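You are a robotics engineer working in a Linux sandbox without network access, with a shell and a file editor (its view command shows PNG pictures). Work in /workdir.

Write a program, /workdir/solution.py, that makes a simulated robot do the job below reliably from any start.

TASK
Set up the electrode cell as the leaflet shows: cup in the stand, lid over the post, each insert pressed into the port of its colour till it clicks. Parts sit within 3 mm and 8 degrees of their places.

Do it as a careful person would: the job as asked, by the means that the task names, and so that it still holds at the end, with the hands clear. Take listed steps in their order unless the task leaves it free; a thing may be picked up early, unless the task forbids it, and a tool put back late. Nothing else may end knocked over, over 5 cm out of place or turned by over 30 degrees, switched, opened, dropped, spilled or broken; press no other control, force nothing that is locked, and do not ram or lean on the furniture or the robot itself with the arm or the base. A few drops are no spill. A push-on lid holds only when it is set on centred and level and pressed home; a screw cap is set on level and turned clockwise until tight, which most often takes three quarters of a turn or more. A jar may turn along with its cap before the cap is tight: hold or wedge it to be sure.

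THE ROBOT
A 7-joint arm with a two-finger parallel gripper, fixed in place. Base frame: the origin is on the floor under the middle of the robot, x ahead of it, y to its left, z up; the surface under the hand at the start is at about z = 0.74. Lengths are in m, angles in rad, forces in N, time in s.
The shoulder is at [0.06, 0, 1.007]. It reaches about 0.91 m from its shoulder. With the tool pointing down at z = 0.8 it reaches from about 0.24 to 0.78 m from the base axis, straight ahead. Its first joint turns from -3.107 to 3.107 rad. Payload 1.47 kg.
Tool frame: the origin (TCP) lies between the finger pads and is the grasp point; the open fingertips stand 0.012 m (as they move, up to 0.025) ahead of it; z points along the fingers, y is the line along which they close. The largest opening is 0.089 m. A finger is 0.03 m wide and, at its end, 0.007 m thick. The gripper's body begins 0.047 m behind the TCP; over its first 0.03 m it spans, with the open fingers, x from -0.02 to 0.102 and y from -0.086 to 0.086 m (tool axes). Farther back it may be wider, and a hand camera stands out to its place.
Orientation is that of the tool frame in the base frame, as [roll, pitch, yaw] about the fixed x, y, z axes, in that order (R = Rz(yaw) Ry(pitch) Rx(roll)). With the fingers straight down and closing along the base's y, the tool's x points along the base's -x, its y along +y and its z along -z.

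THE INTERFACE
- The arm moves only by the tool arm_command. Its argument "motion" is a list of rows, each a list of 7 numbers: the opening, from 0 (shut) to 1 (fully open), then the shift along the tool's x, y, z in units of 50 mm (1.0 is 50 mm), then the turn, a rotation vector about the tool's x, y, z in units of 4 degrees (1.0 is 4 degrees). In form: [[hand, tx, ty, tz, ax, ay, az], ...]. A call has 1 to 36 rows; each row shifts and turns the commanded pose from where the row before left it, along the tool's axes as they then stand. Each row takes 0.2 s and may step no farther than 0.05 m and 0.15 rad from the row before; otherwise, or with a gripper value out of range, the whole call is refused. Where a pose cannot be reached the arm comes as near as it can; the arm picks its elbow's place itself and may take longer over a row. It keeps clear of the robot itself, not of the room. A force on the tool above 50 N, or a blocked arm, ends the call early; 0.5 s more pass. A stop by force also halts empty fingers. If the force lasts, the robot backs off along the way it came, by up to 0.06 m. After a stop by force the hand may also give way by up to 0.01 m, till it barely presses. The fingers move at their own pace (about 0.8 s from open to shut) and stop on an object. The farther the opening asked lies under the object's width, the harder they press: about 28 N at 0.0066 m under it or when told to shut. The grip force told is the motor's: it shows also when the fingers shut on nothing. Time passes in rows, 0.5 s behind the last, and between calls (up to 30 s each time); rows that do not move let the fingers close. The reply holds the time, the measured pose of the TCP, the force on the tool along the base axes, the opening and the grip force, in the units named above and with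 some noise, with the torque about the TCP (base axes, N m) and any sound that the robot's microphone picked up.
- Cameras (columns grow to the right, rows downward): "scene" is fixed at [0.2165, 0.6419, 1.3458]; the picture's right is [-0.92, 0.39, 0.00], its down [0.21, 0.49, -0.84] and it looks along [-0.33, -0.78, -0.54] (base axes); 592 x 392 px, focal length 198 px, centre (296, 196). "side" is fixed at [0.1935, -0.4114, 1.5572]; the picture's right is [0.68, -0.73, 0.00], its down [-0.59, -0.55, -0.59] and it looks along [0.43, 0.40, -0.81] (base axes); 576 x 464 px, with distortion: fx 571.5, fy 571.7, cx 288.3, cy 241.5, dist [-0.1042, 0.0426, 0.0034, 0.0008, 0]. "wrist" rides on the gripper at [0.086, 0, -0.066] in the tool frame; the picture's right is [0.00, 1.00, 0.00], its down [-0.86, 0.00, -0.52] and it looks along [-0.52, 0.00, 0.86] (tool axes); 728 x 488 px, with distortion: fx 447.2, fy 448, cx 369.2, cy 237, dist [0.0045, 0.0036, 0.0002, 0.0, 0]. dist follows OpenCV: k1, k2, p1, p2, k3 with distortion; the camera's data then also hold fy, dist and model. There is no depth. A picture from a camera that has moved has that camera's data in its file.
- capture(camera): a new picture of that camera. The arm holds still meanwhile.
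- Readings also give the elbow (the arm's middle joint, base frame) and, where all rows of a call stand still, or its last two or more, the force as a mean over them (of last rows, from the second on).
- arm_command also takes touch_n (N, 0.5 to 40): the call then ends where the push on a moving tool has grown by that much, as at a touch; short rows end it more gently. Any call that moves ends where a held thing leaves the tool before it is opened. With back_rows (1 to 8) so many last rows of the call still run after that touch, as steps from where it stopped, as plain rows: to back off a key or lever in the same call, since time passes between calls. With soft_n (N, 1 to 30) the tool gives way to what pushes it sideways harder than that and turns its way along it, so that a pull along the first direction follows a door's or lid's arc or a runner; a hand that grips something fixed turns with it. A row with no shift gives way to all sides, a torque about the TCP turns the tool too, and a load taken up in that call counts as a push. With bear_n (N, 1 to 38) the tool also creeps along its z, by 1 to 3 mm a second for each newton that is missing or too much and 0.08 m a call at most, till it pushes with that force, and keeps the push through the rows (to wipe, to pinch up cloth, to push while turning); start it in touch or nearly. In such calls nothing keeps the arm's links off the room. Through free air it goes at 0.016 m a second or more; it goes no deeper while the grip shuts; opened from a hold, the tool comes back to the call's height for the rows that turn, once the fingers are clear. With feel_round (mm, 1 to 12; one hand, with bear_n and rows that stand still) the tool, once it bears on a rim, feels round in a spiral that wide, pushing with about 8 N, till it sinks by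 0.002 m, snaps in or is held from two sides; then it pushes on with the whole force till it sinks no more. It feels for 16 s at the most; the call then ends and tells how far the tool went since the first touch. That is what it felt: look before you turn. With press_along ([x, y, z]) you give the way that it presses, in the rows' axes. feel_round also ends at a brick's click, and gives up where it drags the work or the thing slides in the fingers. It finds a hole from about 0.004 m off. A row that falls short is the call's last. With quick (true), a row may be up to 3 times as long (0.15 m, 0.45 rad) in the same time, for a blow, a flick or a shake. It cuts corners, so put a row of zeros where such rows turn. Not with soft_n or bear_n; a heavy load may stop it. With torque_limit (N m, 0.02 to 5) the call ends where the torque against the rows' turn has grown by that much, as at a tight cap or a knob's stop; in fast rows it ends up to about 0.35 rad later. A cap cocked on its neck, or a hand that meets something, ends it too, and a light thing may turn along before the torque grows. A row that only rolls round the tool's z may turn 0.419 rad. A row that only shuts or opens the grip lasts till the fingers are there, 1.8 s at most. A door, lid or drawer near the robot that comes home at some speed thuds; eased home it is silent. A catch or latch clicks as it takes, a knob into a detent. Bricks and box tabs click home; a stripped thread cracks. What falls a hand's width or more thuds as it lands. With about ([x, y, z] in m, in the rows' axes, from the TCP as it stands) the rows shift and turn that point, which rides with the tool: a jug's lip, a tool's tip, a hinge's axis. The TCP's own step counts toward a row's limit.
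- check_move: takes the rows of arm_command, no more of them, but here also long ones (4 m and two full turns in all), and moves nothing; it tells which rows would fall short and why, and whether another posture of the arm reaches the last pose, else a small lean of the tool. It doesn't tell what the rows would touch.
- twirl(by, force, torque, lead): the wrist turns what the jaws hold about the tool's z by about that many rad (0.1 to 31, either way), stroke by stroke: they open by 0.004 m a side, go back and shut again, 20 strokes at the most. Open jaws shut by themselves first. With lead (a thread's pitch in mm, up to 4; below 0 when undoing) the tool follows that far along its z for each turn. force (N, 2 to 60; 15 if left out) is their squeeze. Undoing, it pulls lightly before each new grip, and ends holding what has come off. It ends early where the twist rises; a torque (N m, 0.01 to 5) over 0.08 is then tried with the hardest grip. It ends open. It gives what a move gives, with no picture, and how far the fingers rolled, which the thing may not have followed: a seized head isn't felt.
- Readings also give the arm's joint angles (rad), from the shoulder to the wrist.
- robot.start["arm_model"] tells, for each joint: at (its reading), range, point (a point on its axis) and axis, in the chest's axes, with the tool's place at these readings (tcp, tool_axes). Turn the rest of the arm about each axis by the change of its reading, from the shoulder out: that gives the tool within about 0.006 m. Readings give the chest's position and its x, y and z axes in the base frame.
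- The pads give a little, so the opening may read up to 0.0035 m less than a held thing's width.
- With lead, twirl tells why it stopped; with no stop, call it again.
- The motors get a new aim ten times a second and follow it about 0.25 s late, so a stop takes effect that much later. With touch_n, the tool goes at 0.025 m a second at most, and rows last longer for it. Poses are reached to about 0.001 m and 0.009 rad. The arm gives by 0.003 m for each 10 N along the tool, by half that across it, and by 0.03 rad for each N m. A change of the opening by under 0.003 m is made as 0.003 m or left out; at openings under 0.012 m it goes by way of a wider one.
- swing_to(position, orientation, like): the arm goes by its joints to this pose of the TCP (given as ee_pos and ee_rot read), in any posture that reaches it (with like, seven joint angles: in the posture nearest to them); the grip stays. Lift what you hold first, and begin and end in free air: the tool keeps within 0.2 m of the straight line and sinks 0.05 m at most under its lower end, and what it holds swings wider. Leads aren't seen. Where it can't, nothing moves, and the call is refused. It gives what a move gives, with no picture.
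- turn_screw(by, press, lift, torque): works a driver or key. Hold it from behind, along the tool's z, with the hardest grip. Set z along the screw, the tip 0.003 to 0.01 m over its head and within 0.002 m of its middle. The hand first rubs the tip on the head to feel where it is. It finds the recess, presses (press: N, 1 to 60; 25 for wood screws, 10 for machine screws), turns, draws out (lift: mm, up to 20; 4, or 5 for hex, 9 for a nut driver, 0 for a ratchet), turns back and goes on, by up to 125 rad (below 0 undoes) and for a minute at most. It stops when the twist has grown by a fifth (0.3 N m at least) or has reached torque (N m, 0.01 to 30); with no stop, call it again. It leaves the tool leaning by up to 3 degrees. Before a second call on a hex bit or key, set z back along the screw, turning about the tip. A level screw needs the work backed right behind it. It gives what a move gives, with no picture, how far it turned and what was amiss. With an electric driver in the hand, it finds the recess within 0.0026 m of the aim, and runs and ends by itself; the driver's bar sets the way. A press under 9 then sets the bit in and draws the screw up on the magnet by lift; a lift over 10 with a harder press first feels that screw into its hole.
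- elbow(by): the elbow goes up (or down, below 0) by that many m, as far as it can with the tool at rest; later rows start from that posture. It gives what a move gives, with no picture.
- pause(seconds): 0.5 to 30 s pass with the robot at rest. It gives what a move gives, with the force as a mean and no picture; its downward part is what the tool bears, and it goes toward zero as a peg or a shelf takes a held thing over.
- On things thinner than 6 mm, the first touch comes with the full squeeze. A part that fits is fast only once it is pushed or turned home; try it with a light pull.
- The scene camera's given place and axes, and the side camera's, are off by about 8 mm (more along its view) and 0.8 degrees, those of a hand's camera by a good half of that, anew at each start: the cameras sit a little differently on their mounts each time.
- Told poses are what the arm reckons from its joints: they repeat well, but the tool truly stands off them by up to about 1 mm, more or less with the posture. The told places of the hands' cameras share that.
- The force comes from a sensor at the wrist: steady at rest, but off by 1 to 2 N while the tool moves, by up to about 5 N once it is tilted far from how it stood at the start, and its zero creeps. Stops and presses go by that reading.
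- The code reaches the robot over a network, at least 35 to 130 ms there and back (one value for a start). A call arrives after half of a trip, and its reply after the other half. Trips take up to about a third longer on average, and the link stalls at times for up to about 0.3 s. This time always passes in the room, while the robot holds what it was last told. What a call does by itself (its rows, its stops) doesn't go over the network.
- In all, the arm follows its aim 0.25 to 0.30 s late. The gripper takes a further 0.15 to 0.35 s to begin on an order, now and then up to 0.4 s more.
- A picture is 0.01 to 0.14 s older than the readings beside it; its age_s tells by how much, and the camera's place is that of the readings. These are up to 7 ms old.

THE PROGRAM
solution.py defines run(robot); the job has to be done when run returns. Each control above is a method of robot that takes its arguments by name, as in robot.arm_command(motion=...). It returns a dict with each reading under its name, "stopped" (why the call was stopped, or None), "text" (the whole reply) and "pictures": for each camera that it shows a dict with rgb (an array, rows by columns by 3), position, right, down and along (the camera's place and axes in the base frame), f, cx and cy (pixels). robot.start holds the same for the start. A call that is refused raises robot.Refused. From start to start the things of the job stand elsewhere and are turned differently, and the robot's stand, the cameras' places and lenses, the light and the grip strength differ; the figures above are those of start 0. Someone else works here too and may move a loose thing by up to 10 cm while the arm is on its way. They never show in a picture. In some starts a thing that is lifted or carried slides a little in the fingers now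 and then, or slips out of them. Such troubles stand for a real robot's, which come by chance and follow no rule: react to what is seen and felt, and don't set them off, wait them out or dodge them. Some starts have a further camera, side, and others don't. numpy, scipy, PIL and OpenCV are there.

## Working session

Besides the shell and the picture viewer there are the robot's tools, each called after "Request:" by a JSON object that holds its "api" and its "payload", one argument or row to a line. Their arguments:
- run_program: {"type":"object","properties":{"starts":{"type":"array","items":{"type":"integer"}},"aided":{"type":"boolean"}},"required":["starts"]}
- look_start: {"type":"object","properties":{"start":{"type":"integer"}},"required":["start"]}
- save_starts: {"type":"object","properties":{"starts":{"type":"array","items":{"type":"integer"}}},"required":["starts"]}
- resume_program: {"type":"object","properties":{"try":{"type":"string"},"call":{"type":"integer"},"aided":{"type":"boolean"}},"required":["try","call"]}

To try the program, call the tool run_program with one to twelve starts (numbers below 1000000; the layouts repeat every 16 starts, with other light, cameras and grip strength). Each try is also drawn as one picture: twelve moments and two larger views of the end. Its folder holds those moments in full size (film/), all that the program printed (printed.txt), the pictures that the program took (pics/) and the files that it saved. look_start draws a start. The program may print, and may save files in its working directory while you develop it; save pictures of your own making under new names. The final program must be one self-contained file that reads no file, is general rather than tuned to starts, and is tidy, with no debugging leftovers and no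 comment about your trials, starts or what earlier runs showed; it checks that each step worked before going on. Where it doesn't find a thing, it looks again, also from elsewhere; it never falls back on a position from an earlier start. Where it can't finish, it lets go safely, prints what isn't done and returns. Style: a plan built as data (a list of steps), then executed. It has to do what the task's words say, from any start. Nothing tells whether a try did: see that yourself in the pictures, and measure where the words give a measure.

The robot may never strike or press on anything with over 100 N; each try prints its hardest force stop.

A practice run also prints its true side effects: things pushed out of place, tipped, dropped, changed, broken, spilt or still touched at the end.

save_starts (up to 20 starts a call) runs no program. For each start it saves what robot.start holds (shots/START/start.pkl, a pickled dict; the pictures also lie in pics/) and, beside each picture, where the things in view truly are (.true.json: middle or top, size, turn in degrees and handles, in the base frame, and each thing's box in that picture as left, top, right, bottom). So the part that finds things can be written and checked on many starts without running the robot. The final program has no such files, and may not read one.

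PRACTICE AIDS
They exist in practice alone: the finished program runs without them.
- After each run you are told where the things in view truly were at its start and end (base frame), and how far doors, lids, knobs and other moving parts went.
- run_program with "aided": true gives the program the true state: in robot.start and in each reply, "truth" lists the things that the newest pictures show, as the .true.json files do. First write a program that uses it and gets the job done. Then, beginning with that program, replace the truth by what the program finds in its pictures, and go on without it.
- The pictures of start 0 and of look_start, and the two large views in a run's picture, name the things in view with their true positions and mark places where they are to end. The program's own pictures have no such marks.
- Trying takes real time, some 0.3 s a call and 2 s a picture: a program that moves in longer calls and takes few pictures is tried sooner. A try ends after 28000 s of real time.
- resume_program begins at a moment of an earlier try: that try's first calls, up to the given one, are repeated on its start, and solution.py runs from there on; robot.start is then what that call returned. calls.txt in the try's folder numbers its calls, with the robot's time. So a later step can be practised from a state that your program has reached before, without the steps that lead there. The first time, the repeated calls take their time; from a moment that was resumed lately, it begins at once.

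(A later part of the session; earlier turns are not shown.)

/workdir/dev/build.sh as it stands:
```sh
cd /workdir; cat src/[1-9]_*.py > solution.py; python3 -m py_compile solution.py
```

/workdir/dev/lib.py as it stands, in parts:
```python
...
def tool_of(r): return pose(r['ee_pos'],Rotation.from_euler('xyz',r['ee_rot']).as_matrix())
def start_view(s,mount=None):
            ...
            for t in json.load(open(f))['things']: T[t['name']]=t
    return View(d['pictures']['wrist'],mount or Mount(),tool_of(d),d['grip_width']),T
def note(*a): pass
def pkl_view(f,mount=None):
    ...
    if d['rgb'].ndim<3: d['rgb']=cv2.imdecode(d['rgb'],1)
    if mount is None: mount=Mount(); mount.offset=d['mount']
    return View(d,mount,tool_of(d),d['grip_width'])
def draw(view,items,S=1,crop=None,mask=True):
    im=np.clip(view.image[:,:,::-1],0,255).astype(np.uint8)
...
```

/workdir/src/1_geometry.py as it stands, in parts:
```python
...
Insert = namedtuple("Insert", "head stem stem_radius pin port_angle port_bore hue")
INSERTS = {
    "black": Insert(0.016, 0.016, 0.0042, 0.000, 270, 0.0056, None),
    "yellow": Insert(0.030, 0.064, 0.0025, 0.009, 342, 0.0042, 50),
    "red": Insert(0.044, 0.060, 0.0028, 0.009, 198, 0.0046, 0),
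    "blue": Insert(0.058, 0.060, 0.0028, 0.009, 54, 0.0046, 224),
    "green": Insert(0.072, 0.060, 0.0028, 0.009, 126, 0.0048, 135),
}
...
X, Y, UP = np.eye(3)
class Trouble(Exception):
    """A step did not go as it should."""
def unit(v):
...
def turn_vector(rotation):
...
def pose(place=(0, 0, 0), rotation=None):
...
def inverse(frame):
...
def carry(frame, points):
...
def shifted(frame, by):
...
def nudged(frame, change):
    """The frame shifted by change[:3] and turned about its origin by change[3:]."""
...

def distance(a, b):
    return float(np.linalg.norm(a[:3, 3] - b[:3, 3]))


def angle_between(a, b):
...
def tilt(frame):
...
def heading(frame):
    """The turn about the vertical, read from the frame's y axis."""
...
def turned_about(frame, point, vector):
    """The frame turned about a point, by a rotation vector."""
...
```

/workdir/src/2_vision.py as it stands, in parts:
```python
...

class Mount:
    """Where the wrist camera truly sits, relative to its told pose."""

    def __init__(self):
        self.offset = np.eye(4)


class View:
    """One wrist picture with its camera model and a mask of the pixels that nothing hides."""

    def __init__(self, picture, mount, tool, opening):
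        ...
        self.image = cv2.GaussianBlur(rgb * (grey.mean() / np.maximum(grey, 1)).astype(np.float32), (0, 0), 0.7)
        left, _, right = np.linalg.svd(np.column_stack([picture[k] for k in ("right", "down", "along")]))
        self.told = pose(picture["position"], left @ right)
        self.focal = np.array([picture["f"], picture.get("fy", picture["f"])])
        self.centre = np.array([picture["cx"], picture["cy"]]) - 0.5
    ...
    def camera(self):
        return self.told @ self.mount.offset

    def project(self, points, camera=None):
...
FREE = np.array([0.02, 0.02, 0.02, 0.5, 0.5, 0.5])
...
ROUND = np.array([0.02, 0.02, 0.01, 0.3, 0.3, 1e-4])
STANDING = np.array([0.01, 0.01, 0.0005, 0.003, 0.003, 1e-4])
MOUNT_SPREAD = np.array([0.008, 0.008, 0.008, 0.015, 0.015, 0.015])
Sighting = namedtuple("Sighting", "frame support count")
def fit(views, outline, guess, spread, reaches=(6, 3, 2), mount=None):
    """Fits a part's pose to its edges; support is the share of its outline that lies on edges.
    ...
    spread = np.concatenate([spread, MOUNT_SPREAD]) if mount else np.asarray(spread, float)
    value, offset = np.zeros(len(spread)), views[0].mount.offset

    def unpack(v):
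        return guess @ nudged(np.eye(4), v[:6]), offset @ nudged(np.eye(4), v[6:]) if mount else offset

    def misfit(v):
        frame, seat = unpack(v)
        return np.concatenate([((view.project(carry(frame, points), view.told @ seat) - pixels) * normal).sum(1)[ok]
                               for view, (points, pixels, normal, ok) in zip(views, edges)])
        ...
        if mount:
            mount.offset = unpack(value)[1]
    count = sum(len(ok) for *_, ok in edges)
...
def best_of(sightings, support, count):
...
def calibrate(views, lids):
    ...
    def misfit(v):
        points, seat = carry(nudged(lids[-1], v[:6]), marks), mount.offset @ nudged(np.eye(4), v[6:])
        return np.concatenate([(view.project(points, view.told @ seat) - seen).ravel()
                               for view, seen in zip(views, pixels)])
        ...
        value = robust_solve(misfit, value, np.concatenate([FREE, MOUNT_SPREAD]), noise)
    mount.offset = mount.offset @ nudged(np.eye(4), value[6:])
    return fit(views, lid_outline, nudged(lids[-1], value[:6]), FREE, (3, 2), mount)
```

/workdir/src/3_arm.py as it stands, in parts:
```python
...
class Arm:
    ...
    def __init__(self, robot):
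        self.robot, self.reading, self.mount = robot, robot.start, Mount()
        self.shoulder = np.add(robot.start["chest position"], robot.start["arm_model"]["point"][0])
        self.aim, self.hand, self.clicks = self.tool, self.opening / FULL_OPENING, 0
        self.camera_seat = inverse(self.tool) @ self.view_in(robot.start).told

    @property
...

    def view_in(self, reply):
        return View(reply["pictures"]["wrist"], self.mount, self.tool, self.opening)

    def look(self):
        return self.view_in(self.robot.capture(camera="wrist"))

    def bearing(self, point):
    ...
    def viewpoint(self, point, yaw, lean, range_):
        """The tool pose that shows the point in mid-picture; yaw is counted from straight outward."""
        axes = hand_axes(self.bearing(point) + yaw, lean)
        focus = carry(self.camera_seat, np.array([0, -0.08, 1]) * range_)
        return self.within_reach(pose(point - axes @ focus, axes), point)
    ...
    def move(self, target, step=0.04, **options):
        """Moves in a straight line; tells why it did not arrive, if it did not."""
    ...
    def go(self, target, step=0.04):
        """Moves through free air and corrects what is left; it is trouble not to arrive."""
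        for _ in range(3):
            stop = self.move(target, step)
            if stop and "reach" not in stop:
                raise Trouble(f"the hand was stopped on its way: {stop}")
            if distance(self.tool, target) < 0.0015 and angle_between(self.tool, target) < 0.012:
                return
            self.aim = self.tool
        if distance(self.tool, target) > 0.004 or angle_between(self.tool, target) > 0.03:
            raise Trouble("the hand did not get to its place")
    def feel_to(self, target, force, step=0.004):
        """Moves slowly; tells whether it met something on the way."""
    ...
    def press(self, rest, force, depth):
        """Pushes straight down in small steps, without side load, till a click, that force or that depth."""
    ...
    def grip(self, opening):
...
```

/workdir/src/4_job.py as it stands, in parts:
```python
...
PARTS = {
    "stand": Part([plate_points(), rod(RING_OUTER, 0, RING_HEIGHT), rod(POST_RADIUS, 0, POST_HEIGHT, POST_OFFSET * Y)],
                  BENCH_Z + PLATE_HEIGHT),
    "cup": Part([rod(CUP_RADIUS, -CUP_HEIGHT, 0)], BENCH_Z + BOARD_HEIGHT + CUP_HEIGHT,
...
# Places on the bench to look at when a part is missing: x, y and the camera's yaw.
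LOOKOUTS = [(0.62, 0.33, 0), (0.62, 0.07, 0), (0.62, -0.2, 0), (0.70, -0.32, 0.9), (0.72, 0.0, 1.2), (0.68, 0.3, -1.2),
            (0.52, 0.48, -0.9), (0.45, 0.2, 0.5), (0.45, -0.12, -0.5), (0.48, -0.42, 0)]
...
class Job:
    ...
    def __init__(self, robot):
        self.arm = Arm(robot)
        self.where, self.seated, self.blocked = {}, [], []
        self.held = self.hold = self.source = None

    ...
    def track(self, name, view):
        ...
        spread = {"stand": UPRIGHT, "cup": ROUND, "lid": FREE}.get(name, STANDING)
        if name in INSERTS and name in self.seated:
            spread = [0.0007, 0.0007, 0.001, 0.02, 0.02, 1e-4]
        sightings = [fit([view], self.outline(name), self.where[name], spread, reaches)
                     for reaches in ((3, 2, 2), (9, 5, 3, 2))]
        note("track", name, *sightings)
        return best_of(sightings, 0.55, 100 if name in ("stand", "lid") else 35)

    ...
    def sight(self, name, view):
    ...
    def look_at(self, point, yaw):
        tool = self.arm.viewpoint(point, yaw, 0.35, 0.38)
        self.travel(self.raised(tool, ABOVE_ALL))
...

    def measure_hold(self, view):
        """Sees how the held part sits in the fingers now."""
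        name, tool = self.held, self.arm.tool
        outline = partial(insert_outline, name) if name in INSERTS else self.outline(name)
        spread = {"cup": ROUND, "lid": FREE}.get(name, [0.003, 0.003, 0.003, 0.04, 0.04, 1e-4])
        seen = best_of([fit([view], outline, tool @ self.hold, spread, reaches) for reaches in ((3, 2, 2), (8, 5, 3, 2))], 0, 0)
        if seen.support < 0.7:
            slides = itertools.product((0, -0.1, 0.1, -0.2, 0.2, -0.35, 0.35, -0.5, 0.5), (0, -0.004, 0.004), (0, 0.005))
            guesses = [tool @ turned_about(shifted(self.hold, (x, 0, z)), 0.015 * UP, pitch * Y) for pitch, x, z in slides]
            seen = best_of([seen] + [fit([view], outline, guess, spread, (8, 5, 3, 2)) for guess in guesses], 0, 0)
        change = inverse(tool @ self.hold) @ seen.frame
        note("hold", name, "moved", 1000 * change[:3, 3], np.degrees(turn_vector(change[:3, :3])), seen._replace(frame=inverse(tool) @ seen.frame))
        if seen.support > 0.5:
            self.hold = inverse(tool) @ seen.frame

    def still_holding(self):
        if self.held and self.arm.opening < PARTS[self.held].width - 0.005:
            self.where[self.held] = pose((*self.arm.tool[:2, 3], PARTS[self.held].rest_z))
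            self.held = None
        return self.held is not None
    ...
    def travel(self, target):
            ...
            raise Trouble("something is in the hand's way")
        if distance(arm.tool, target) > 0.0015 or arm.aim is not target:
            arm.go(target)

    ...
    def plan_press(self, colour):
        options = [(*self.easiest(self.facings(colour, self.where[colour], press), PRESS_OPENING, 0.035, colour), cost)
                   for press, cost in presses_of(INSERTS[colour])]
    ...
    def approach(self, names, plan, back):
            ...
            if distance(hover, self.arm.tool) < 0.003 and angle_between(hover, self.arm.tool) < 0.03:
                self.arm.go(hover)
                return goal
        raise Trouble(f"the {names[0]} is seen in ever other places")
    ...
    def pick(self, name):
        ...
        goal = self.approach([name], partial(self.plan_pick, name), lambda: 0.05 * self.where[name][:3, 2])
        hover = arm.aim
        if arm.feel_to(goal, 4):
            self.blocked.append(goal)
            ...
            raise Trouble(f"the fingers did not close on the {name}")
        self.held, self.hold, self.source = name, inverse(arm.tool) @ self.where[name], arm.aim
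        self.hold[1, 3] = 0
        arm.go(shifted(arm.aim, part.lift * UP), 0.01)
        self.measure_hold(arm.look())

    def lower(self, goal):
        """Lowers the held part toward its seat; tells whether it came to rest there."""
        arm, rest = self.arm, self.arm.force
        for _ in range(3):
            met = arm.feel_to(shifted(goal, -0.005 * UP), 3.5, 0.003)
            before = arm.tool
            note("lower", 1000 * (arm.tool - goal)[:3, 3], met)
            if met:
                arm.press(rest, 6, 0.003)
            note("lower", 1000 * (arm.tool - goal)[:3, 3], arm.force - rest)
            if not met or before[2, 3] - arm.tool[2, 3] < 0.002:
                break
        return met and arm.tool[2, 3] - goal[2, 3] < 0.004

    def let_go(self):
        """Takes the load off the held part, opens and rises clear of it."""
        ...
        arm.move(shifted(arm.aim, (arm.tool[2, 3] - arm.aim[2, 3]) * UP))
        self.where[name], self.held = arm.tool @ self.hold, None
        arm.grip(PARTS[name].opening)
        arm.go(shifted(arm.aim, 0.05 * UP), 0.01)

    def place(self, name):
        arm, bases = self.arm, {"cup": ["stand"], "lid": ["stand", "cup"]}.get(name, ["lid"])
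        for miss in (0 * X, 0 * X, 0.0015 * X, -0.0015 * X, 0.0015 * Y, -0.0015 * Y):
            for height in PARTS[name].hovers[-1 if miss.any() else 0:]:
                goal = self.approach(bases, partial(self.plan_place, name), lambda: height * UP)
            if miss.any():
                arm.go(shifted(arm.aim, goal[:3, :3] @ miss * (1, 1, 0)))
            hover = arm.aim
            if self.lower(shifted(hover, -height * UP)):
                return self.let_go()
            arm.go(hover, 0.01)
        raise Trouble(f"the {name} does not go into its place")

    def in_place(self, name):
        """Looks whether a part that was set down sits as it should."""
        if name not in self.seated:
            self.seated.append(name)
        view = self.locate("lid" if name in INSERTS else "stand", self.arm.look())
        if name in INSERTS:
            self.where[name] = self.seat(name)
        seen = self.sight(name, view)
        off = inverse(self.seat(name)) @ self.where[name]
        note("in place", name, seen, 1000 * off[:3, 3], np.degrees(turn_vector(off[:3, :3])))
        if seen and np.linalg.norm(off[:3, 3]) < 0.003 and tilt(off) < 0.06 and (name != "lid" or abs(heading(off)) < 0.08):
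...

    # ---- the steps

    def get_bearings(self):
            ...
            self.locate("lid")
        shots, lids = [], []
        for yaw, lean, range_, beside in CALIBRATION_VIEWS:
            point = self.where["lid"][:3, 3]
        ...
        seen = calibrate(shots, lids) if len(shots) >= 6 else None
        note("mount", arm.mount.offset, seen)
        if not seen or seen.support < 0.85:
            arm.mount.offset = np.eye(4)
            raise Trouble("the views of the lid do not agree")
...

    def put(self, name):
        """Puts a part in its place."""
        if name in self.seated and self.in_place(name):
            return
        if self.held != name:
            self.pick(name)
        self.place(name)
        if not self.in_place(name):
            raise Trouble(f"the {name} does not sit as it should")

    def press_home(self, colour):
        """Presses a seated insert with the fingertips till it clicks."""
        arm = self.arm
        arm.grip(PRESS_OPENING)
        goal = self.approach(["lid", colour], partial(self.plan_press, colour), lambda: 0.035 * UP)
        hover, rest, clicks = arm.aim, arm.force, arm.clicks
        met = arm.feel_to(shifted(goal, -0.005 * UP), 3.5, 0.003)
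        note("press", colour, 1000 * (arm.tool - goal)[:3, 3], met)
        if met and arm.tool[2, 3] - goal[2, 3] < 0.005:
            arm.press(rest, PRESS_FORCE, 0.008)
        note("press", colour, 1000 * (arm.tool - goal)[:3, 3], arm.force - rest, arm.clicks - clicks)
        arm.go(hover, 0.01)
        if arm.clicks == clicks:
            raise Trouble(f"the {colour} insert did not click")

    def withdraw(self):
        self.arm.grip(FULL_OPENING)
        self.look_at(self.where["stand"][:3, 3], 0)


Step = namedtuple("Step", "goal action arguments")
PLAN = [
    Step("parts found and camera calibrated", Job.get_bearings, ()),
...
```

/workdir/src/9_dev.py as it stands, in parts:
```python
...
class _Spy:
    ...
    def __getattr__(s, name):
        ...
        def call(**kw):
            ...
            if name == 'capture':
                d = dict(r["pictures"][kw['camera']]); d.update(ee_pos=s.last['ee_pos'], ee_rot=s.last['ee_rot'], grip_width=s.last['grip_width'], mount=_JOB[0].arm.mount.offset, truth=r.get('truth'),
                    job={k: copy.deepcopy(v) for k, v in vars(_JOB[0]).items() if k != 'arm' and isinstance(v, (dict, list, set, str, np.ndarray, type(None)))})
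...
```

```bash
cd /workdir; export OMP_NUM_THREADS=1; python3 - <<'E'
def sub(f,*pairs):
    s=open(f).read()
    for a,b in pairs:
        assert s.count(a)==1,(f,a,s.count(a))
        s=s.replace(a,b)
    open(f,'w').write(s)
def between(f,a,b,new):
    s=open(f).read(); i=s.index(a); j=s.index(b,i); open(f,'w').write(s[:i]+new+s[j:])
G,V,A,J=['src/1_geometry.py','src/2_vision.py','src/3_arm.py','src/4_job.py']
sub(G,('Insert(0.016, 0.016, 0.0042,','Insert(0.016, 0.0153, 0.0040,'),('0.044, 0.060, 0.0028','0.044, 0.060, 0.00295'),('0.058, 0.060, 0.0028','0.058, 0.060, 0.00295'),('0.072, 0.060, 0.0028','0.072, 0.060, 0.00295'),
 ('def distance(a, b):','''def halfway(a, b):
    return nudged(a, np.concatenate([(b - a)[:3, 3], turn_vector(b[:3, :3] @ a[:3, :3].T)]) / 2)


def distance(a, b):'''))
between(V,'class Mount:','class View:','''class Mount:
    """Where the wrist camera sits in the tool frame: first as told, then as calibrated."""

    def __init__(self, picture, tool):
        left, _, right = np.linalg.svd(np.column_stack([picture[k] for k in ("right", "down", "along")]))
        self.seat = inverse(tool) @ pose(picture["position"], left @ right)


''')
sub(V,('''        left, _, right = np.linalg.svd(np.column_stack([picture[k] for k in ("right", "down", "along")]))
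        self.told = pose(picture["position"], left @ right)
''',''),('return self.told @ self.mount.offset','return self.tool @ self.mount.seat'),
 ('value, offset = np.zeros(len(spread)), views[0].mount.offset','value, told = np.zeros(len(spread)), views[0].mount.seat'),
 ('offset @ nudged(np.eye(4), v[6:]) if mount else offset','told @ nudged(np.eye(4), v[6:]) if mount else told'),
 ('view.project(carry(frame, points), view.told @ seat)','view.project(carry(frame, points), view.tool @ seat)'),
 ('mount.offset = unpack(value)[1]','mount.seat = unpack(value)[1]'),
 ('mount.offset @ nudged(np.eye(4), v[6:])','mount.seat @ nudged(np.eye(4), v[6:])'),
 ('view.project(points, view.told @ seat)','view.project(points, view.tool @ seat)'),
 ('mount.offset = mount.offset @ nudged','mount.seat = mount.seat @ nudged'))
sub(A,('self.robot, self.reading, self.mount = robot, robot.start, Mount()','self.robot, self.reading = robot, robot.start'),
 ('        self.camera_seat = inverse(self.tool) @ self.view_in(robot.start).told\n','        self.mount = Mount(robot.start["pictures"]["wrist"], self.tool)\n'),
 ('''    def view_in(self, reply):
        return View(reply["pictures"]["wrist"], self.mount, self.tool, self.opening)

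    def look(self):
        return self.view_in(self.robot.capture(camera="wrist"))
''','''    def look(self):
        return View(self.robot.capture(camera="wrist")["pictures"]["wrist"], self.mount, self.tool, self.opening)
'''),('carry(self.camera_seat,','carry(self.mount.seat,'),
 ('''            stop = self.move(target, step)
            if stop and "reach" not in stop:''','''            stop = self.move(target, step) if self.aim is not target else None
            if stop and "reach" not in stop:'''),
 ('''angle_between(self.tool, target) < 0.012:
                return
''','''angle_between(self.tool, target) < 0.012:
                self.aim = halfway(target, self.tool)
                return
'''))
sub(J,('LOOKOUTS = [(0.62, 0.33, 0), (0.62, 0.07, 0), (0.62, -0.2, 0),','LOOKOUTS = [(0.62, 0.33, 0), (0.66, 0.07, 0), (0.65, -0.19, 0),'),
 ('self.arm.viewpoint(point, yaw, 0.35, 0.38)','self.arm.viewpoint(point, yaw, 0.45, 0.42)'),
 ('''        self.where, self.seated, self.blocked = {}, [], []
        self.held = self.hold = self.source = None''','''        self.where, self.seated, self.clicked, self.blocked = {}, [], [], []
        self.held = self.grasp = self.hold = self.source = None'''),
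 ('''        if name in INSERTS and name in self.seated:
            spread = [0.0007, 0.0007, 0.001, 0.02, 0.02, 1e-4]
''',''),('100 if name in ("stand", "lid") else 35','{"stand": 60, "lid": 100}.get(name, 35)'),
 ('''        if distance(arm.tool, target) > 0.0015 or arm.aim is not target:
            arm.go(target)''','''        arm.go(target)'''),
 ('''        if not seen or seen.support < 0.85:
            arm.mount.offset = np.eye(4)''','''        if not seen or seen.support < 0.6:
            arm.mount.seat = told'''),('note("mount", arm.mount.offset, seen)','note("mount", inverse(told) @ arm.mount.seat, seen)'),
 ('        shots, lids = [], []\n','        shots, lids, told = [], [], arm.mount.seat\n'))
between(J,'    def measure_hold','    def still_holding','''    def measure_hold(self, view):
        """Sees how the held part sits in the fingers now: as it was grasped, or else how it slid."""
        name, tool = self.held, self.arm.tool
        outline = partial(insert_outline, name) if name in INSERTS else self.outline(name)
        firm, loose = {"cup": (ROUND, ROUND), "lid": (FREE, FREE)}.get(name, (HELD, SLID))
        seen = best_of([fit([view], outline, tool @ self.grasp, firm, reaches) for reaches in ((3, 2, 2), (6, 4, 2))], 0, 0)
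        if seen.support < 0.72:
            slides = itertools.product((0, -0.1, 0.1, -0.2, 0.2, -0.35, 0.35, -0.5, 0.5), (0, -0.004, 0.004), (0, 0.005))
            guesses = [tool @ turned_about(shifted(self.grasp, (x, 0, z)), 0.015 * UP, pitch * Y) for pitch, x, z in slides]
            slid = best_of([fit([view], outline, guess, loose, (8, 5, 3, 2)) for guess in guesses], 0, 0)
            note("slid?", seen, slid)
            if slid.support > max(seen.support + 0.12, 0.55):
                seen, self.grasp = slid, inverse(tool) @ slid.frame
        change = inverse(tool @ self.hold) @ seen.frame
        note("hold", name, "moved", 1000 * change[:3, 3], np.degrees(turn_vector(change[:3, :3])), seen._replace(frame=inverse(tool) @ seen.frame))
        if seen.support > 0.45:
            self.hold = inverse(tool) @ seen.frame

''')
sub(V,('MOUNT_SPREAD = np','HELD = np.array([0.0004, 0.0007, 0.0004, 0.005, 0.005, 1e-4])\nSLID = np.array([0.002, 0.0007, 0.002, 0.005, 0.04, 1e-4])\nMOUNT_SPREAD = np'))
sub(J,('''        self.held, self.hold, self.source = name, inverse(arm.tool) @ self.where[name], arm.aim
        self.hold[1, 3] = 0
''','''        hold = inverse(arm.tool) @ self.where[name]
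        if not part.twists:
            along = unit(hold[:3, 2] * (1, 0, 1))
            hold[:3, :3] = np.column_stack([np.cross(Y, along), Y, along])
        hold[1, 3] = 0
        self.held, self.grasp, self.hold, self.source = name, hold, hold, arm.aim
'''))
between(J,'    def lower(self','    def let_go','''    def lower(self, goal):
        """Lowers the held part toward its seat; tells whether it came to rest there."""
        arm, rest, clicks = self.arm, self.arm.force, self.arm.clicks
        for _ in range(4):
            met = arm.feel_to(shifted(arm.aim, (goal[2, 3] - 0.005 - arm.aim[2, 3]) * UP), 3.5, 0.003)
            before = arm.tool
            note("lower", 1000 * (arm.tool - goal)[:3, 3], met)
            if met:
                arm.press(rest, 8, 0.003)
            note("lower", 1000 * (arm.tool - goal)[:3, 3], arm.force - rest)
            if not met or arm.clicks > clicks or before[2, 3] - arm.tool[2, 3] < 0.002:
                break
        return met and arm.tool[2, 3] - goal[2, 3] < (0.008 if self.held in INSERTS else 0.004)

''')
between(J,'    def place(self','    # ---- the steps','''    def place(self, name):
        arm, bases = self.arm, {"cup": ["stand"], "lid": ["stand", "cup"]}.get(name, ["lid"])
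        for miss in (0 * X, 0 * X, 0.0015 * X, -0.0015 * X, 0.0015 * Y, -0.0015 * Y):
            for height in PARTS[name].hovers[-1 if miss.any() else 0:]:
                goal = self.approach(bases, partial(self.plan_place, name), lambda: height * UP)
            goal = shifted(goal, goal[:3, :3] @ miss * (1, 1, 0))
            hover, clicks = shifted(goal, height * UP), arm.clicks
            arm.move(hover)
            if self.lower(goal):
                self.seated.append(name)
                self.clicked += [name] * (arm.clicks > clicks)
                return self.let_go()
            arm.go(hover, 0.01)
        raise Trouble(f"the {name} does not go into its place")

    def in_place(self, name):
        """Looks whether the cup or the lid sits as it should."""
        seen = self.sight(name, self.locate("stand", self.arm.look()))
        off = inverse(self.seat(name)) @ self.where[name]
        note("in place", name, seen, 1000 * off[:3, 3], np.degrees(turn_vector(off[:3, :3])))
        return seen and np.linalg.norm(off[:3, 3]) < 0.003 and tilt(off) < 0.06 and (name == "cup" or abs(heading(off)) < 0.1)

''')
sub(J,('''                self.arm.go(hover)
                return goal''','''                return goal'''),
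 ('''        hover = arm.aim
        if arm.feel_to(goal, 4):''','''        hover = shifted(goal, 0.05 * self.where[name][:3, 2])
        if arm.feel_to(goal, 4):'''))
between(J,'    def put(self','    def withdraw','''    def put(self, name):
        """Puts a part in its place."""
        if name not in self.seated:
            if self.held != name:
                self.pick(name)
            self.place(name)
        if name not in INSERTS and not self.in_place(name):
            self.seated.remove(name)
            raise Trouble(f"the {name} does not sit as it should")

    def press_home(self, colour):
        """Presses a seated insert with the fingertips till it clicks."""
        arm = self.arm
        self.put(colour)
        if colour in self.clicked:
            return
        arm.grip(PRESS_OPENING)
        goal = self.approach(["lid"], partial(self.plan_press, colour), lambda: 0.035 * UP)
        hover, rest, clicks = shifted(goal, 0.035 * UP), arm.force, arm.clicks
        met = arm.feel_to(shifted(goal, -0.005 * UP), 3.5, 0.003)
        note("press", colour, 1000 * (arm.tool - goal)[:3, 3], met)
        if met and arm.tool[2, 3] - goal[2, 3] < 0.008:
            arm.press(rest, PRESS_FORCE, 0.01)
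        note("press", colour, 1000 * (arm.tool - goal)[:3, 3], arm.force - rest, arm.clicks - clicks)
        arm.go(hover, 0.01)
        if not met:
            self.seated.remove(colour)
        if arm.clicks == clicks:
            raise Trouble(f"the {colour} insert did not click")
        self.clicked.append(colour)

''')
sub(J,('self.facings(colour, self.where[colour], press)','self.facings(colour, self.seat(colour), press)'),
 ('''        self.where[name], self.held = arm.tool @ self.hold, None
''','''        self.where[name], self.held = self.seat(name) if name in INSERTS else arm.tool @ self.hold, None
'''))
sub('src/9_dev.py',('mount=_JOB[0].arm.mount.offset','seat=_JOB[0].arm.mount.seat'))
sub('dev/lib.py',("return View(d['pictures']['wrist'],mount or Mount(),","return View(d['pictures']['wrist'],mount or Mount(d['pictures']['wrist'],tool_of(d)),"),
 ("    if mount is None: mount=Mount(); mount.offset=d['mount']\n","""    if mount is None:
        mount=Mount(d,tool_of(d)); mount.seat=d['seat'] if 'seat' in d else mount.seat@d['mount']
"""))
E
grep -n "offset\b" src/*.py | head; sh dev/build.sh; sed -n '/def sight/,/def look_at/p' src/4_job.py
```

```text
src/2_vision.py:223:    offset = steps[1:-1][best] + 0.25 * np.clip((before - after) / np.minimum(before - 2 * here + after, -1e-6), -1, 1)
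src/2_vision.py:224:    return rows[:, :3], pixels + offset[:, None] * normal, normal, peak > 7
    def sight(self, name, view):
        """Looks for a part in one picture and notes where it is; tells whether it was there."""
        seen = self.track(name, self.unhidden(name, view))
        if name in self.seated:
            if not seen and self.sight("stand", view):
                seen = self.track(name, self.unhidden(name, view))
        elif not seen or seen.support < 0.8:
            seen = best_of(filter(None, [seen, self.search(name, self.unhidden(name, view))]), 0.65, 0)
            note("search", name, seen)
        if not seen:
            return False
        for rider in self.seated[self.seated.index(name) + 1:] if name in self.seated else self.seated * (name == "stand"):
            if name != "cup" and (name not in INSERTS):
                self.where[rider] = seen.frame @ inverse(self.where[name]) @ self.where[rider]
        self.where[name] = seen.frame
        return True

    def look_at(self, point, yaw):
```

```bash
cd /workdir; cat > dev/ed.py <<'E'
G,V,A,J=['/workdir/src/1_geometry.py','/workdir/src/2_vision.py','/workdir/src/3_arm.py','/workdir/src/4_job.py']
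def sub(f,*pairs):
    s=open(f).read()
    for a,b in pairs:
        assert s.count(a)==1,(f,a,s.count(a))
        s=s.replace(a,b)
    open(f,'w').write(s)
def between(f,a,b,new):
    s=open(f).read(); i=s.index(a); j=s.index(b,i); open(f,'w').write(s[:i]+new+s[j:])
E
PYTHONPATH=dev python3 - <<'E'
from ed import *
sub(J,('''< 0.03:
                return goal''','''< 0.03:
                self.arm.move(hover)
                return goal'''),('''            arm.move(hover)
            if self.lower(goal):''','''            if miss.any():
                arm.move(hover)
            if self.lower(goal):'''))
E
sh dev/build.sh
```

```text
(no output)
```

Request:
{"api": "run_program", "payload": {
  "starts": [0,1,2,4,5,6,7,8,9,10,11,14],
  "aided": true
}}

```text
start 0: the program ran to its end; ended at 512 s after 314 calls; force stops 0; side effects: none; picture: runs/008_start0/film.png
truly, at the start (base frame, m): cell stand middle [0.562, -0.027, 0.797], turned 176.0 degrees; glass cell cup middle [0.573, 0.269, 0.783], turned 103.0 degrees; cell lid middle [0.598, 0.128, 0.757], turned -105.0 degrees; port stopper middle [0.583, -0.34, 0.816], turned -98.0 degrees; gas inlet tube middle [0.588, -0.304, 0.803], turned -98.0 degrees; counter electrode middle [0.593, -0.269, 0.812], turned -98.0 degrees; reference electrode middle [0.598, -0.233, 0.819], turned -98.0 degrees; working electrode middle [0.602, -0.197, 0.827], turned -98.0 degrees; cell parts board middle [0.61, 0.218, 0.744], turned -79.0 degrees; cell leaflet middle [0.808, 0.031, 0.873], turned -90.0 degrees; electrode holder middle [0.593, -0.269, 0.778], turned -98.0 degrees
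truly, at the end (base frame, m): cell stand middle [0.562, -0.027, 0.797], turned 176.0 degrees; glass cell cup middle [0.563, -0.022, 0.797], turned 165.0 degrees; cell lid middle [0.562, -0.034, 0.834], turned 177.0 degrees; port stopper middle [0.563, -0.006, 0.844], turned -103.0 degrees; gas inlet tube middle [0.548, -0.016, 0.832], turned -99.0 degrees; counter electrode middle [0.577, -0.018, 0.841], turned -11.0 degrees; reference electrode middle [0.553, -0.034, 0.848], turned -52.0 degrees; working electrode middle [0.571, -0.035, 0.855], turned 155.0 degrees; cell leaflet middle [0.808, 0.031, 0.873], turned -90.0 degrees; electrode holder middle [0.592, -0.268, 0.778], turned -98.0 degrees; cell parts board middle [0.61, 0.219, 0.744], turned -79.0 degrees
#70 lid over the post: the hand was stopped on its way: stopped in row 5: the held thing left the tool; the commanded pose is now the measured one

start 1: the program ran to its end; ended at 530 s after 319 calls; force stops 0; side effects: none; picture: runs/008_start1/film.png
truly, at the start (base frame, m): cell stand middle [0.611, 0.097, 0.797], turned -114.0 degrees; glass cell cup middle [0.516, 0.414, 0.781], turned -31.0 degrees; cell lid middle [0.521, 0.249, 0.757], turned -29.0 degrees; port stopper middle [0.579, -0.233, 0.816], turned -96.0 degrees; gas inlet tube middle [0.583, -0.197, 0.803], turned -96.0 degrees; counter electrode middle [0.587, -0.162, 0.812], turned -96.0 degrees; reference electrode middle [0.591, -0.126, 0.819], turned -96.0 degrees; working electrode middle [0.595, -0.09, 0.827], turned -96.0 degrees; electrode holder middle [0.587, -0.162, 0.778], turned -96.0 degrees
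truly, at the end (base frame, m): cell stand middle [0.611, 0.097, 0.797], turned -114.0 degrees; glass cell cup middle [0.606, 0.099, 0.797], turned -46.0 degrees; cell lid middle [0.618, 0.093, 0.834], turned -113.0 degrees; port stopper middle [0.592, 0.104, 0.844], turned -90.0 degrees; gas inlet tube middle [0.596, 0.086, 0.832], turned -91.0 degrees; counter electrode middle [0.607, 0.113, 0.841], turned -120.0 degrees; reference electrode middle [0.614, 0.085, 0.848], turned -89.0 degrees; working electrode middle [0.621, 0.102, 0.855], turned -127.0 degrees; cell leaflet middle [0.816, 0.146, 0.873], turned -89.0 degrees; electrode holder middle [0.586, -0.161, 0.778], turned -96.0 degrees; cell parts board middle [0.544, 0.31, 0.744], turned -73.0 degrees

start 2: the program ran to its end; ended at 489 s after 307 calls; force stops 0; side effects: none; picture: runs/008_start2/film.png
truly, at the start (base frame, m): cell stand middle [0.561, 0.141, 0.797], turned 9.0 degrees; glass cell cup middle [0.585, 0.444, 0.783], turned 18.0 degrees; cell lid middle [0.618, 0.287, 0.757], turned -86.0 degrees; port stopper middle [0.568, -0.184, 0.816], turned -75.0 degrees; gas inlet tube middle [0.559, -0.149, 0.803], turned -75.0 degrees; counter electrode middle [0.55, -0.115, 0.812], turned -75.0 degrees; reference electrode middle [0.541, -0.08, 0.819], turned -75.0 degrees; working electrode middle [0.532, -0.045, 0.827], turned -75.0 degrees; cell parts board middle [0.56, 0.359, 0.744], turned -88.0 degrees; cell leaflet middle [0.817, 0.213, 0.873], turned -97.0 degrees; electrode holder middle [0.55, -0.115, 0.778], turned -75.0 degrees
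truly, at the end (base frame, m): cell stand middle [0.561, 0.141, 0.797], turned 9.0 degrees; glass cell cup middle [0.561, 0.136, 0.797], turned 77.0 degrees; cell lid middle [0.559, 0.148, 0.834], turned 9.0 degrees; port stopper middle [0.564, 0.12, 0.844], turned -84.0 degrees; gas inlet tube middle [0.577, 0.133, 0.832], turned -114.0 degrees; counter electrode middle [0.547, 0.129, 0.841], turned -174.0 degrees; reference electrode middle [0.568, 0.149, 0.848], turned -54.0 degrees; working electrode middle [0.55, 0.147, 0.855], turned -22.0 degrees; cell leaflet middle [0.817, 0.213, 0.873], turned -97.0 degrees; electrode holder middle [0.55, -0.114, 0.778], turned -75.0 degrees; cell parts board middle [0.56, 0.359, 0.744], turned -88.0 degrees

start 4: the program ran to its end; ended at 507 s after 319 calls; force stops 0; side effects: none; picture: runs/008_start4/film.png
truly, at the start (base frame, m): cell stand middle [0.719, 0.06, 0.797], turned -117.0 degrees; glass cell cup middle [0.643, 0.311, 0.783], turned -131.0 degrees; cell lid middle [0.635, 0.205, 0.757], turned 100.0 degrees; port stopper middle [0.619, -0.276, 0.816], turned -102.0 degrees; gas inlet tube middle [0.627, -0.24, 0.803], turned -102.0 degrees; counter electrode middle [0.634, -0.205, 0.812], turned -102.0 degrees; reference electrode middle [0.642, -0.17, 0.819], turned -102.0 degrees; working electrode middle [0.65, -0.135, 0.826], turned -102.0 degrees; electrode holder middle [0.634, -0.205, 0.778], turned -102.0 degrees
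truly, at the end (base frame, m): cell stand middle [0.72, 0.06, 0.797], turned -117.0 degrees; glass cell cup middle [0.714, 0.062, 0.797], turned -147.0 degrees; cell lid middle [0.726, 0.057, 0.834], turned -116.0 degrees; port stopper middle [0.701, 0.069, 0.844], turned -99.0 degrees; gas inlet tube middle [0.704, 0.051, 0.832], turned -84.0 degrees; counter electrode middle [0.717, 0.077, 0.841], turned -113.0 degrees; reference electrode middle [0.722, 0.048, 0.848], turned 8.0 degrees; working electrode middle [0.73, 0.065, 0.855], turned -37.0 degrees; cell leaflet middle [0.92, 0.039, 0.873], turned -92.0 degrees; cell parts board middle [0.659, 0.272, 0.744], turned -89.0 degrees; electrode holder middle [0.634, -0.205, 0.778], turned -102.0 degrees

start 5: the program ran to its end; ended at 547 s after 340 calls; force stops 0; side effects: none; picture: runs/008_start5/film.png
truly, at the start (base frame, m): cell stand middle [0.68, -0.026, 0.797], turned -92.0 degrees; glass cell cup middle [0.68, 0.292, 0.78], turned 8.0 degrees; cell lid middle [0.65, 0.124, 0.757], turned 1.0 degrees; port stopper middle [0.689, -0.31, 0.816], turned -80.0 degrees; gas inlet tube middle [0.683, -0.274, 0.803], turned -80.0 degrees; counter electrode middle [0.676, -0.239, 0.812], turned -80.0 degrees; reference electrode middle [0.67, -0.203, 0.819], turned -80.0 degrees; working electrode middle [0.663, -0.168, 0.827], turned -80.0 degrees
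truly, at the end (base frame, m): cell stand middle [0.68, -0.026, 0.797], turned -92.0 degrees; glass cell cup middle [0.674, -0.026, 0.797], turned 0.0 degrees; cell lid middle [0.687, -0.026, 0.834], turned -91.0 degrees; port stopper middle [0.659, -0.026, 0.844], turned -84.0 degrees; gas inlet tube middle [0.669, -0.041, 0.832], turned -75.0 degrees; counter electrode middle [0.67, -0.011, 0.841], turned -103.0 degrees; reference electrode middle [0.687, -0.035, 0.848], turned -66.0 degrees; working electrode middle [0.687, -0.017, 0.855], turned -111.0 degrees; electrode holder middle [0.676, -0.239, 0.778], turned -80.0 degrees; cell leaflet middle [0.882, 0.09, 0.873], turned -90.0 degrees; cell parts board middle [0.628, 0.194, 0.744], turned -77.0 degrees

start 6: the program ran to its end; ended at 545 s after 348 calls; force stops 0; side effects: none; picture: runs/008_start6/film.png
truly, at the start (base frame, m): cell stand middle [0.616, 0.096, 0.797], turned -156.0 degrees; glass cell cup middle [0.621, 0.368, 0.783], turned 9.0 degrees; cell lid middle [0.61, 0.249, 0.757], turned -93.0 degrees; port stopper middle [0.651, -0.232, 0.816], turned -98.0 degrees; gas inlet tube middle [0.656, -0.196, 0.803], turned -98.0 degrees; counter electrode middle [0.661, -0.161, 0.812], turned -98.0 degrees; reference electrode middle [0.666, -0.125, 0.819], turned -98.0 degrees; working electrode middle [0.672, -0.09, 0.827], turned -98.0 degrees; electrode holder middle [0.661, -0.161, 0.778], turned -98.0 degrees; cell parts board middle [0.612, 0.291, 0.744], turned -93.0 degrees
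truly, at the end (base frame, m): cell stand middle [0.616, 0.096, 0.797], turned -156.0 degrees; glass cell cup middle [0.613, 0.101, 0.797], turned 70.0 degrees; cell lid middle [0.618, 0.09, 0.834], turned -154.0 degrees; port stopper middle [0.606, 0.115, 0.844], turned -106.0 degrees; gas inlet tube middle [0.598, 0.099, 0.832], turned -118.0 degrees; counter electrode middle [0.624, 0.112, 0.841], turned 33.0 degrees; reference electrode middle [0.61, 0.086, 0.848], turned -101.0 degrees; working electrode middle [0.627, 0.093, 0.855], turned -145.0 degrees; cell leaflet middle [0.839, 0.207, 0.873], turned -95.0 degrees; cell parts board middle [0.612, 0.291, 0.744], turned -93.0 degrees; electrode holder middle [0.66, -0.161, 0.778], turned -98.0 degrees
#85 lid over the post: the hand was stopped on its way: stopped in row 5: the held thing left the tool; the commanded pose is now the measured one

start 7: the program ran to its end; ended at 542 s after 329 calls; force stops 0; side effects: none; picture: runs/008_start7/film.png
truly, at the start (base frame, m): cell stand middle [0.676, 0.168, 0.797], turned 76.0 degrees; glass cell cup middle [0.653, 0.424, 0.783], turned 60.0 degrees; cell lid middle [0.555, 0.398, 0.757], turned -17.0 degrees; port stopper middle [0.627, -0.152, 0.816], turned -80.0 degrees; gas inlet tube middle [0.621, -0.117, 0.803], turned -80.0 degrees; counter electrode middle [0.615, -0.081, 0.812], turned -80.0 degrees; reference electrode middle [0.609, -0.046, 0.819], turned -80.0 degrees; working electrode middle [0.602, -0.01, 0.827], turned -80.0 degrees; cell parts board middle [0.601, 0.385, 0.744], turned -96.0 degrees
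truly, at the end (base frame, m): cell stand middle [0.676, 0.168, 0.797], turned 76.0 degrees; glass cell cup middle [0.68, 0.166, 0.797], turned 26.0 degrees; cell lid middle [0.668, 0.169, 0.834], turned 73.0 degrees; port stopper middle [0.695, 0.161, 0.844], turned -81.0 degrees; gas inlet tube middle [0.689, 0.178, 0.832], turned -83.0 degrees; counter electrode middle [0.681, 0.15, 0.841], turned -116.0 degrees; reference electrode middle [0.671, 0.178, 0.848], turned 23.0 degrees; working electrode middle [0.666, 0.16, 0.855], turned -23.0 degrees; cell leaflet middle [0.875, 0.162, 0.873], turned -92.0 degrees; electrode holder middle [0.614, -0.081, 0.778], turned -80.0 degrees; cell parts board middle [0.601, 0.385, 0.744], turned -96.0 degrees; desiccator leaflet middle [0.804, 0.15, 1.553], turned -90.0 degrees

start 8: the program ran to its end; ended at 531 s after 316 calls; force stops 0; side effects: none; picture: runs/008_start8/film.png
truly, at the start (base frame, m): cell stand middle [0.561, -0.007, 0.797], turned 115.0 degrees; glass cell cup middle [0.536, 0.253, 0.78], turned 65.0 degrees; cell lid middle [0.649, 0.245, 0.757], turned -31.0 degrees; port stopper middle [0.583, -0.296, 0.816], turned -89.0 degrees; gas inlet tube middle [0.583, -0.26, 0.803], turned -89.0 degrees; counter electrode middle [0.582, -0.224, 0.812], turned -89.0 degrees; reference electrode middle [0.582, -0.188, 0.819], turned -89.0 degrees; working electrode middle [0.582, -0.152, 0.827], turned -89.0 degrees; cell parts board middle [0.61, 0.21, 0.744], turned -90.0 degrees
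truly, at the end (base frame, m): cell stand middle [0.561, -0.007, 0.797], turned 115.0 degrees; glass cell cup middle [0.565, -0.004, 0.797], turned 65.0 degrees; cell lid middle [0.553, -0.01, 0.834], turned 116.0 degrees; port stopper middle [0.578, 0.003, 0.844], turned -100.0 degrees; gas inlet tube middle [0.562, 0.011, 0.832], turned -31.0 degrees; counter electrode middle [0.575, -0.015, 0.841], turned -62.0 degrees; reference electrode middle [0.549, -0.002, 0.848], turned -124.0 degrees; working electrode middle [0.557, -0.018, 0.855], turned -33.0 degrees; electrode holder middle [0.582, -0.223, 0.778], turned -90.0 degrees; cell leaflet middle [0.832, 0.057, 0.873], turned -91.0 degrees; cell parts board middle [0.61, 0.21, 0.744], turned -90.0 degrees

start 9: the program ran to its end; ended at 528 s after 323 calls; force stops 0; side effects: none; picture: runs/008_start9/film.png
truly, at the start (base frame, m): cell stand middle [0.604, 0.017, 0.797], turned -91.0 degrees; glass cell cup middle [0.663, 0.363, 0.783], turned 66.0 degrees; cell lid middle [0.651, 0.196, 0.758], turned -44.0 degrees; port stopper middle [0.647, -0.28, 0.816], turned -102.0 degrees; gas inlet tube middle [0.654, -0.245, 0.803], turned -102.0 degrees; counter electrode middle [0.662, -0.209, 0.812], turned -102.0 degrees; reference electrode middle [0.669, -0.174, 0.819], turned -102.0 degrees; working electrode middle [0.677, -0.139, 0.826], turned -102.0 degrees; cell parts board middle [0.631, 0.293, 0.744], turned -95.0 degrees
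truly, at the end (base frame, m): cell stand middle [0.604, 0.017, 0.797], turned -91.0 degrees; glass cell cup middle [0.599, 0.017, 0.797], turned 65.0 degrees; cell lid middle [0.611, 0.017, 0.834], turned -92.0 degrees; port stopper middle [0.583, 0.018, 0.844], turned -106.0 degrees; gas inlet tube middle [0.593, 0.003, 0.832], turned -59.0 degrees; counter electrode middle [0.594, 0.033, 0.841], turned -87.0 degrees; reference electrode middle [0.611, 0.008, 0.848], turned -61.0 degrees; working electrode middle [0.611, 0.027, 0.855], turned -134.0 degrees; electrode holder middle [0.661, -0.209, 0.778], turned -102.0 degrees; cell leaflet middle [0.898, 0.034, 0.873], turned -86.0 degrees; cell parts board middle [0.631, 0.293, 0.744], turned -95.0 degrees

start 10: the program ran to its end; ended at 541 s after 329 calls; force stops 0; side effects: none; picture: runs/008_start10/film.png
truly, at the start (base frame, m): cell stand middle [0.668, 0.139, 0.797], turned 67.0 degrees; glass cell cup middle [0.631, 0.46, 0.781], turned -134.0 degrees; cell lid middle [0.622, 0.308, 0.757], turned -3.0 degrees; port stopper middle [0.631, -0.134, 0.816], turned -85.0 degrees; gas inlet tube middle [0.628, -0.098, 0.803], turned -85.0 degrees; counter electrode middle [0.625, -0.062, 0.812], turned -85.0 degrees; reference electrode middle [0.621, -0.027, 0.819], turned -85.0 degrees; working electrode middle [0.618, 0.009, 0.827], turned -85.0 degrees; electrode holder middle [0.625, -0.062, 0.778], turned -85.0 degrees
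truly, at the end (base frame, m): cell stand middle [0.668, 0.139, 0.797], turned 67.0 degrees; glass cell cup middle [0.673, 0.136, 0.797], turned -30.0 degrees; cell lid middle [0.661, 0.141, 0.834], turned 65.0 degrees; port stopper middle [0.686, 0.13, 0.844], turned -82.0 degrees; gas inlet tube middle [0.682, 0.147, 0.832], turned -81.0 degrees; counter electrode middle [0.67, 0.121, 0.841], turned -109.0 degrees; reference electrode middle [0.664, 0.15, 0.848], turned -81.0 degrees; working electrode middle [0.657, 0.133, 0.855], turned -110.0 degrees; cell leaflet middle [0.867, 0.157, 0.873], turned -90.0 degrees; electrode holder middle [0.624, -0.063, 0.778], turned -85.0 degrees; cell parts board middle [0.586, 0.354, 0.744], turned -90.0 degrees

start 11: the program ran to its end; ended at 520 s after 322 calls; force stops 0; side effects: none; picture: runs/008_start11/film.png
truly, at the start (base frame, m): cell stand middle [0.641, 0.092, 0.797], turned -156.0 degrees; glass cell cup middle [0.59, 0.411, 0.783], turned -99.0 degrees; cell lid middle [0.537, 0.296, 0.753], turned 83.0 degrees; port stopper middle [0.598, -0.213, 0.816], turned -92.0 degrees; gas inlet tube middle [0.599, -0.177, 0.803], turned -92.0 degrees; counter electrode middle [0.6, -0.141, 0.812], turned -92.0 degrees; reference electrode middle [0.602, -0.105, 0.819], turned -92.0 degrees; working electrode middle [0.603, -0.069, 0.827], turned -92.0 degrees; cell parts board middle [0.608, 0.332, 0.744], turned -87.0 degrees; electrode holder middle [0.6, -0.141, 0.778], turned -92.0 degrees; cell leaflet middle [0.85, 0.119, 0.873], turned -95.0 degrees
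truly, at the end (base frame, m): cell stand middle [0.641, 0.092, 0.797], turned -156.0 degrees; glass cell cup middle [0.638, 0.096, 0.797], turned -159.0 degrees; cell lid middle [0.643, 0.085, 0.834], turned -154.0 degrees; port stopper middle [0.631, 0.11, 0.844], turned -99.0 degrees; gas inlet tube middle [0.623, 0.094, 0.832], turned -128.0 degrees; counter electrode middle [0.649, 0.107, 0.841], turned 24.0 degrees; reference electrode middle [0.635, 0.081, 0.848], turned -37.0 degrees; working electrode middle [0.652, 0.089, 0.855], turned 173.0 degrees; cell leaflet middle [0.85, 0.119, 0.873], turned -95.0 degrees; electrode holder middle [0.6, -0.141, 0.778], turned -92.0 degrees; cell parts board middle [0.608, 0.332, 0.744], turned -87.0 degrees

start 14: the program ran to its end; ended at 533 s after 338 calls; force stops 0; side effects: none; picture: runs/008_start14/film.png
truly, at the start (base frame, m): cell stand middle [0.691, 0.036, 0.797], turned -144.0 degrees; glass cell cup middle [0.779, 0.202, 0.781], turned -5.0 degrees; cell lid middle [0.646, 0.194, 0.755], turned -171.0 degrees; port stopper middle [0.699, -0.259, 0.816], turned -105.0 degrees; gas inlet tube middle [0.708, -0.224, 0.803], turned -105.0 degrees; counter electrode middle [0.718, -0.189, 0.812], turned -105.0 degrees; reference electrode middle [0.727, -0.155, 0.819], turned -105.0 degrees; working electrode middle [0.737, -0.12, 0.827], turned -105.0 degrees
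truly, at the end (base frame, m): cell stand middle [0.691, 0.036, 0.797], turned -144.0 degrees; glass cell cup middle [0.687, 0.039, 0.797], turned -36.0 degrees; cell lid middle [0.694, 0.029, 0.834], turned -142.0 degrees; port stopper middle [0.677, 0.051, 0.844], turned -99.0 degrees; gas inlet tube middle [0.672, 0.034, 0.832], turned -82.0 degrees; counter electrode middle [0.695, 0.052, 0.841], turned -98.0 degrees; reference electrode middle [0.687, 0.024, 0.848], turned -172.0 degrees; working electrode middle [0.701, 0.035, 0.855], turned -51.0 degrees; electrode holder middle [0.717, -0.188, 0.778], turned -105.0 degrees; cell parts board middle [0.716, 0.24, 0.744], turned -96.0 degrees; cell leaflet middle [0.962, 0.109, 0.873], turned -92.0 degrees
```

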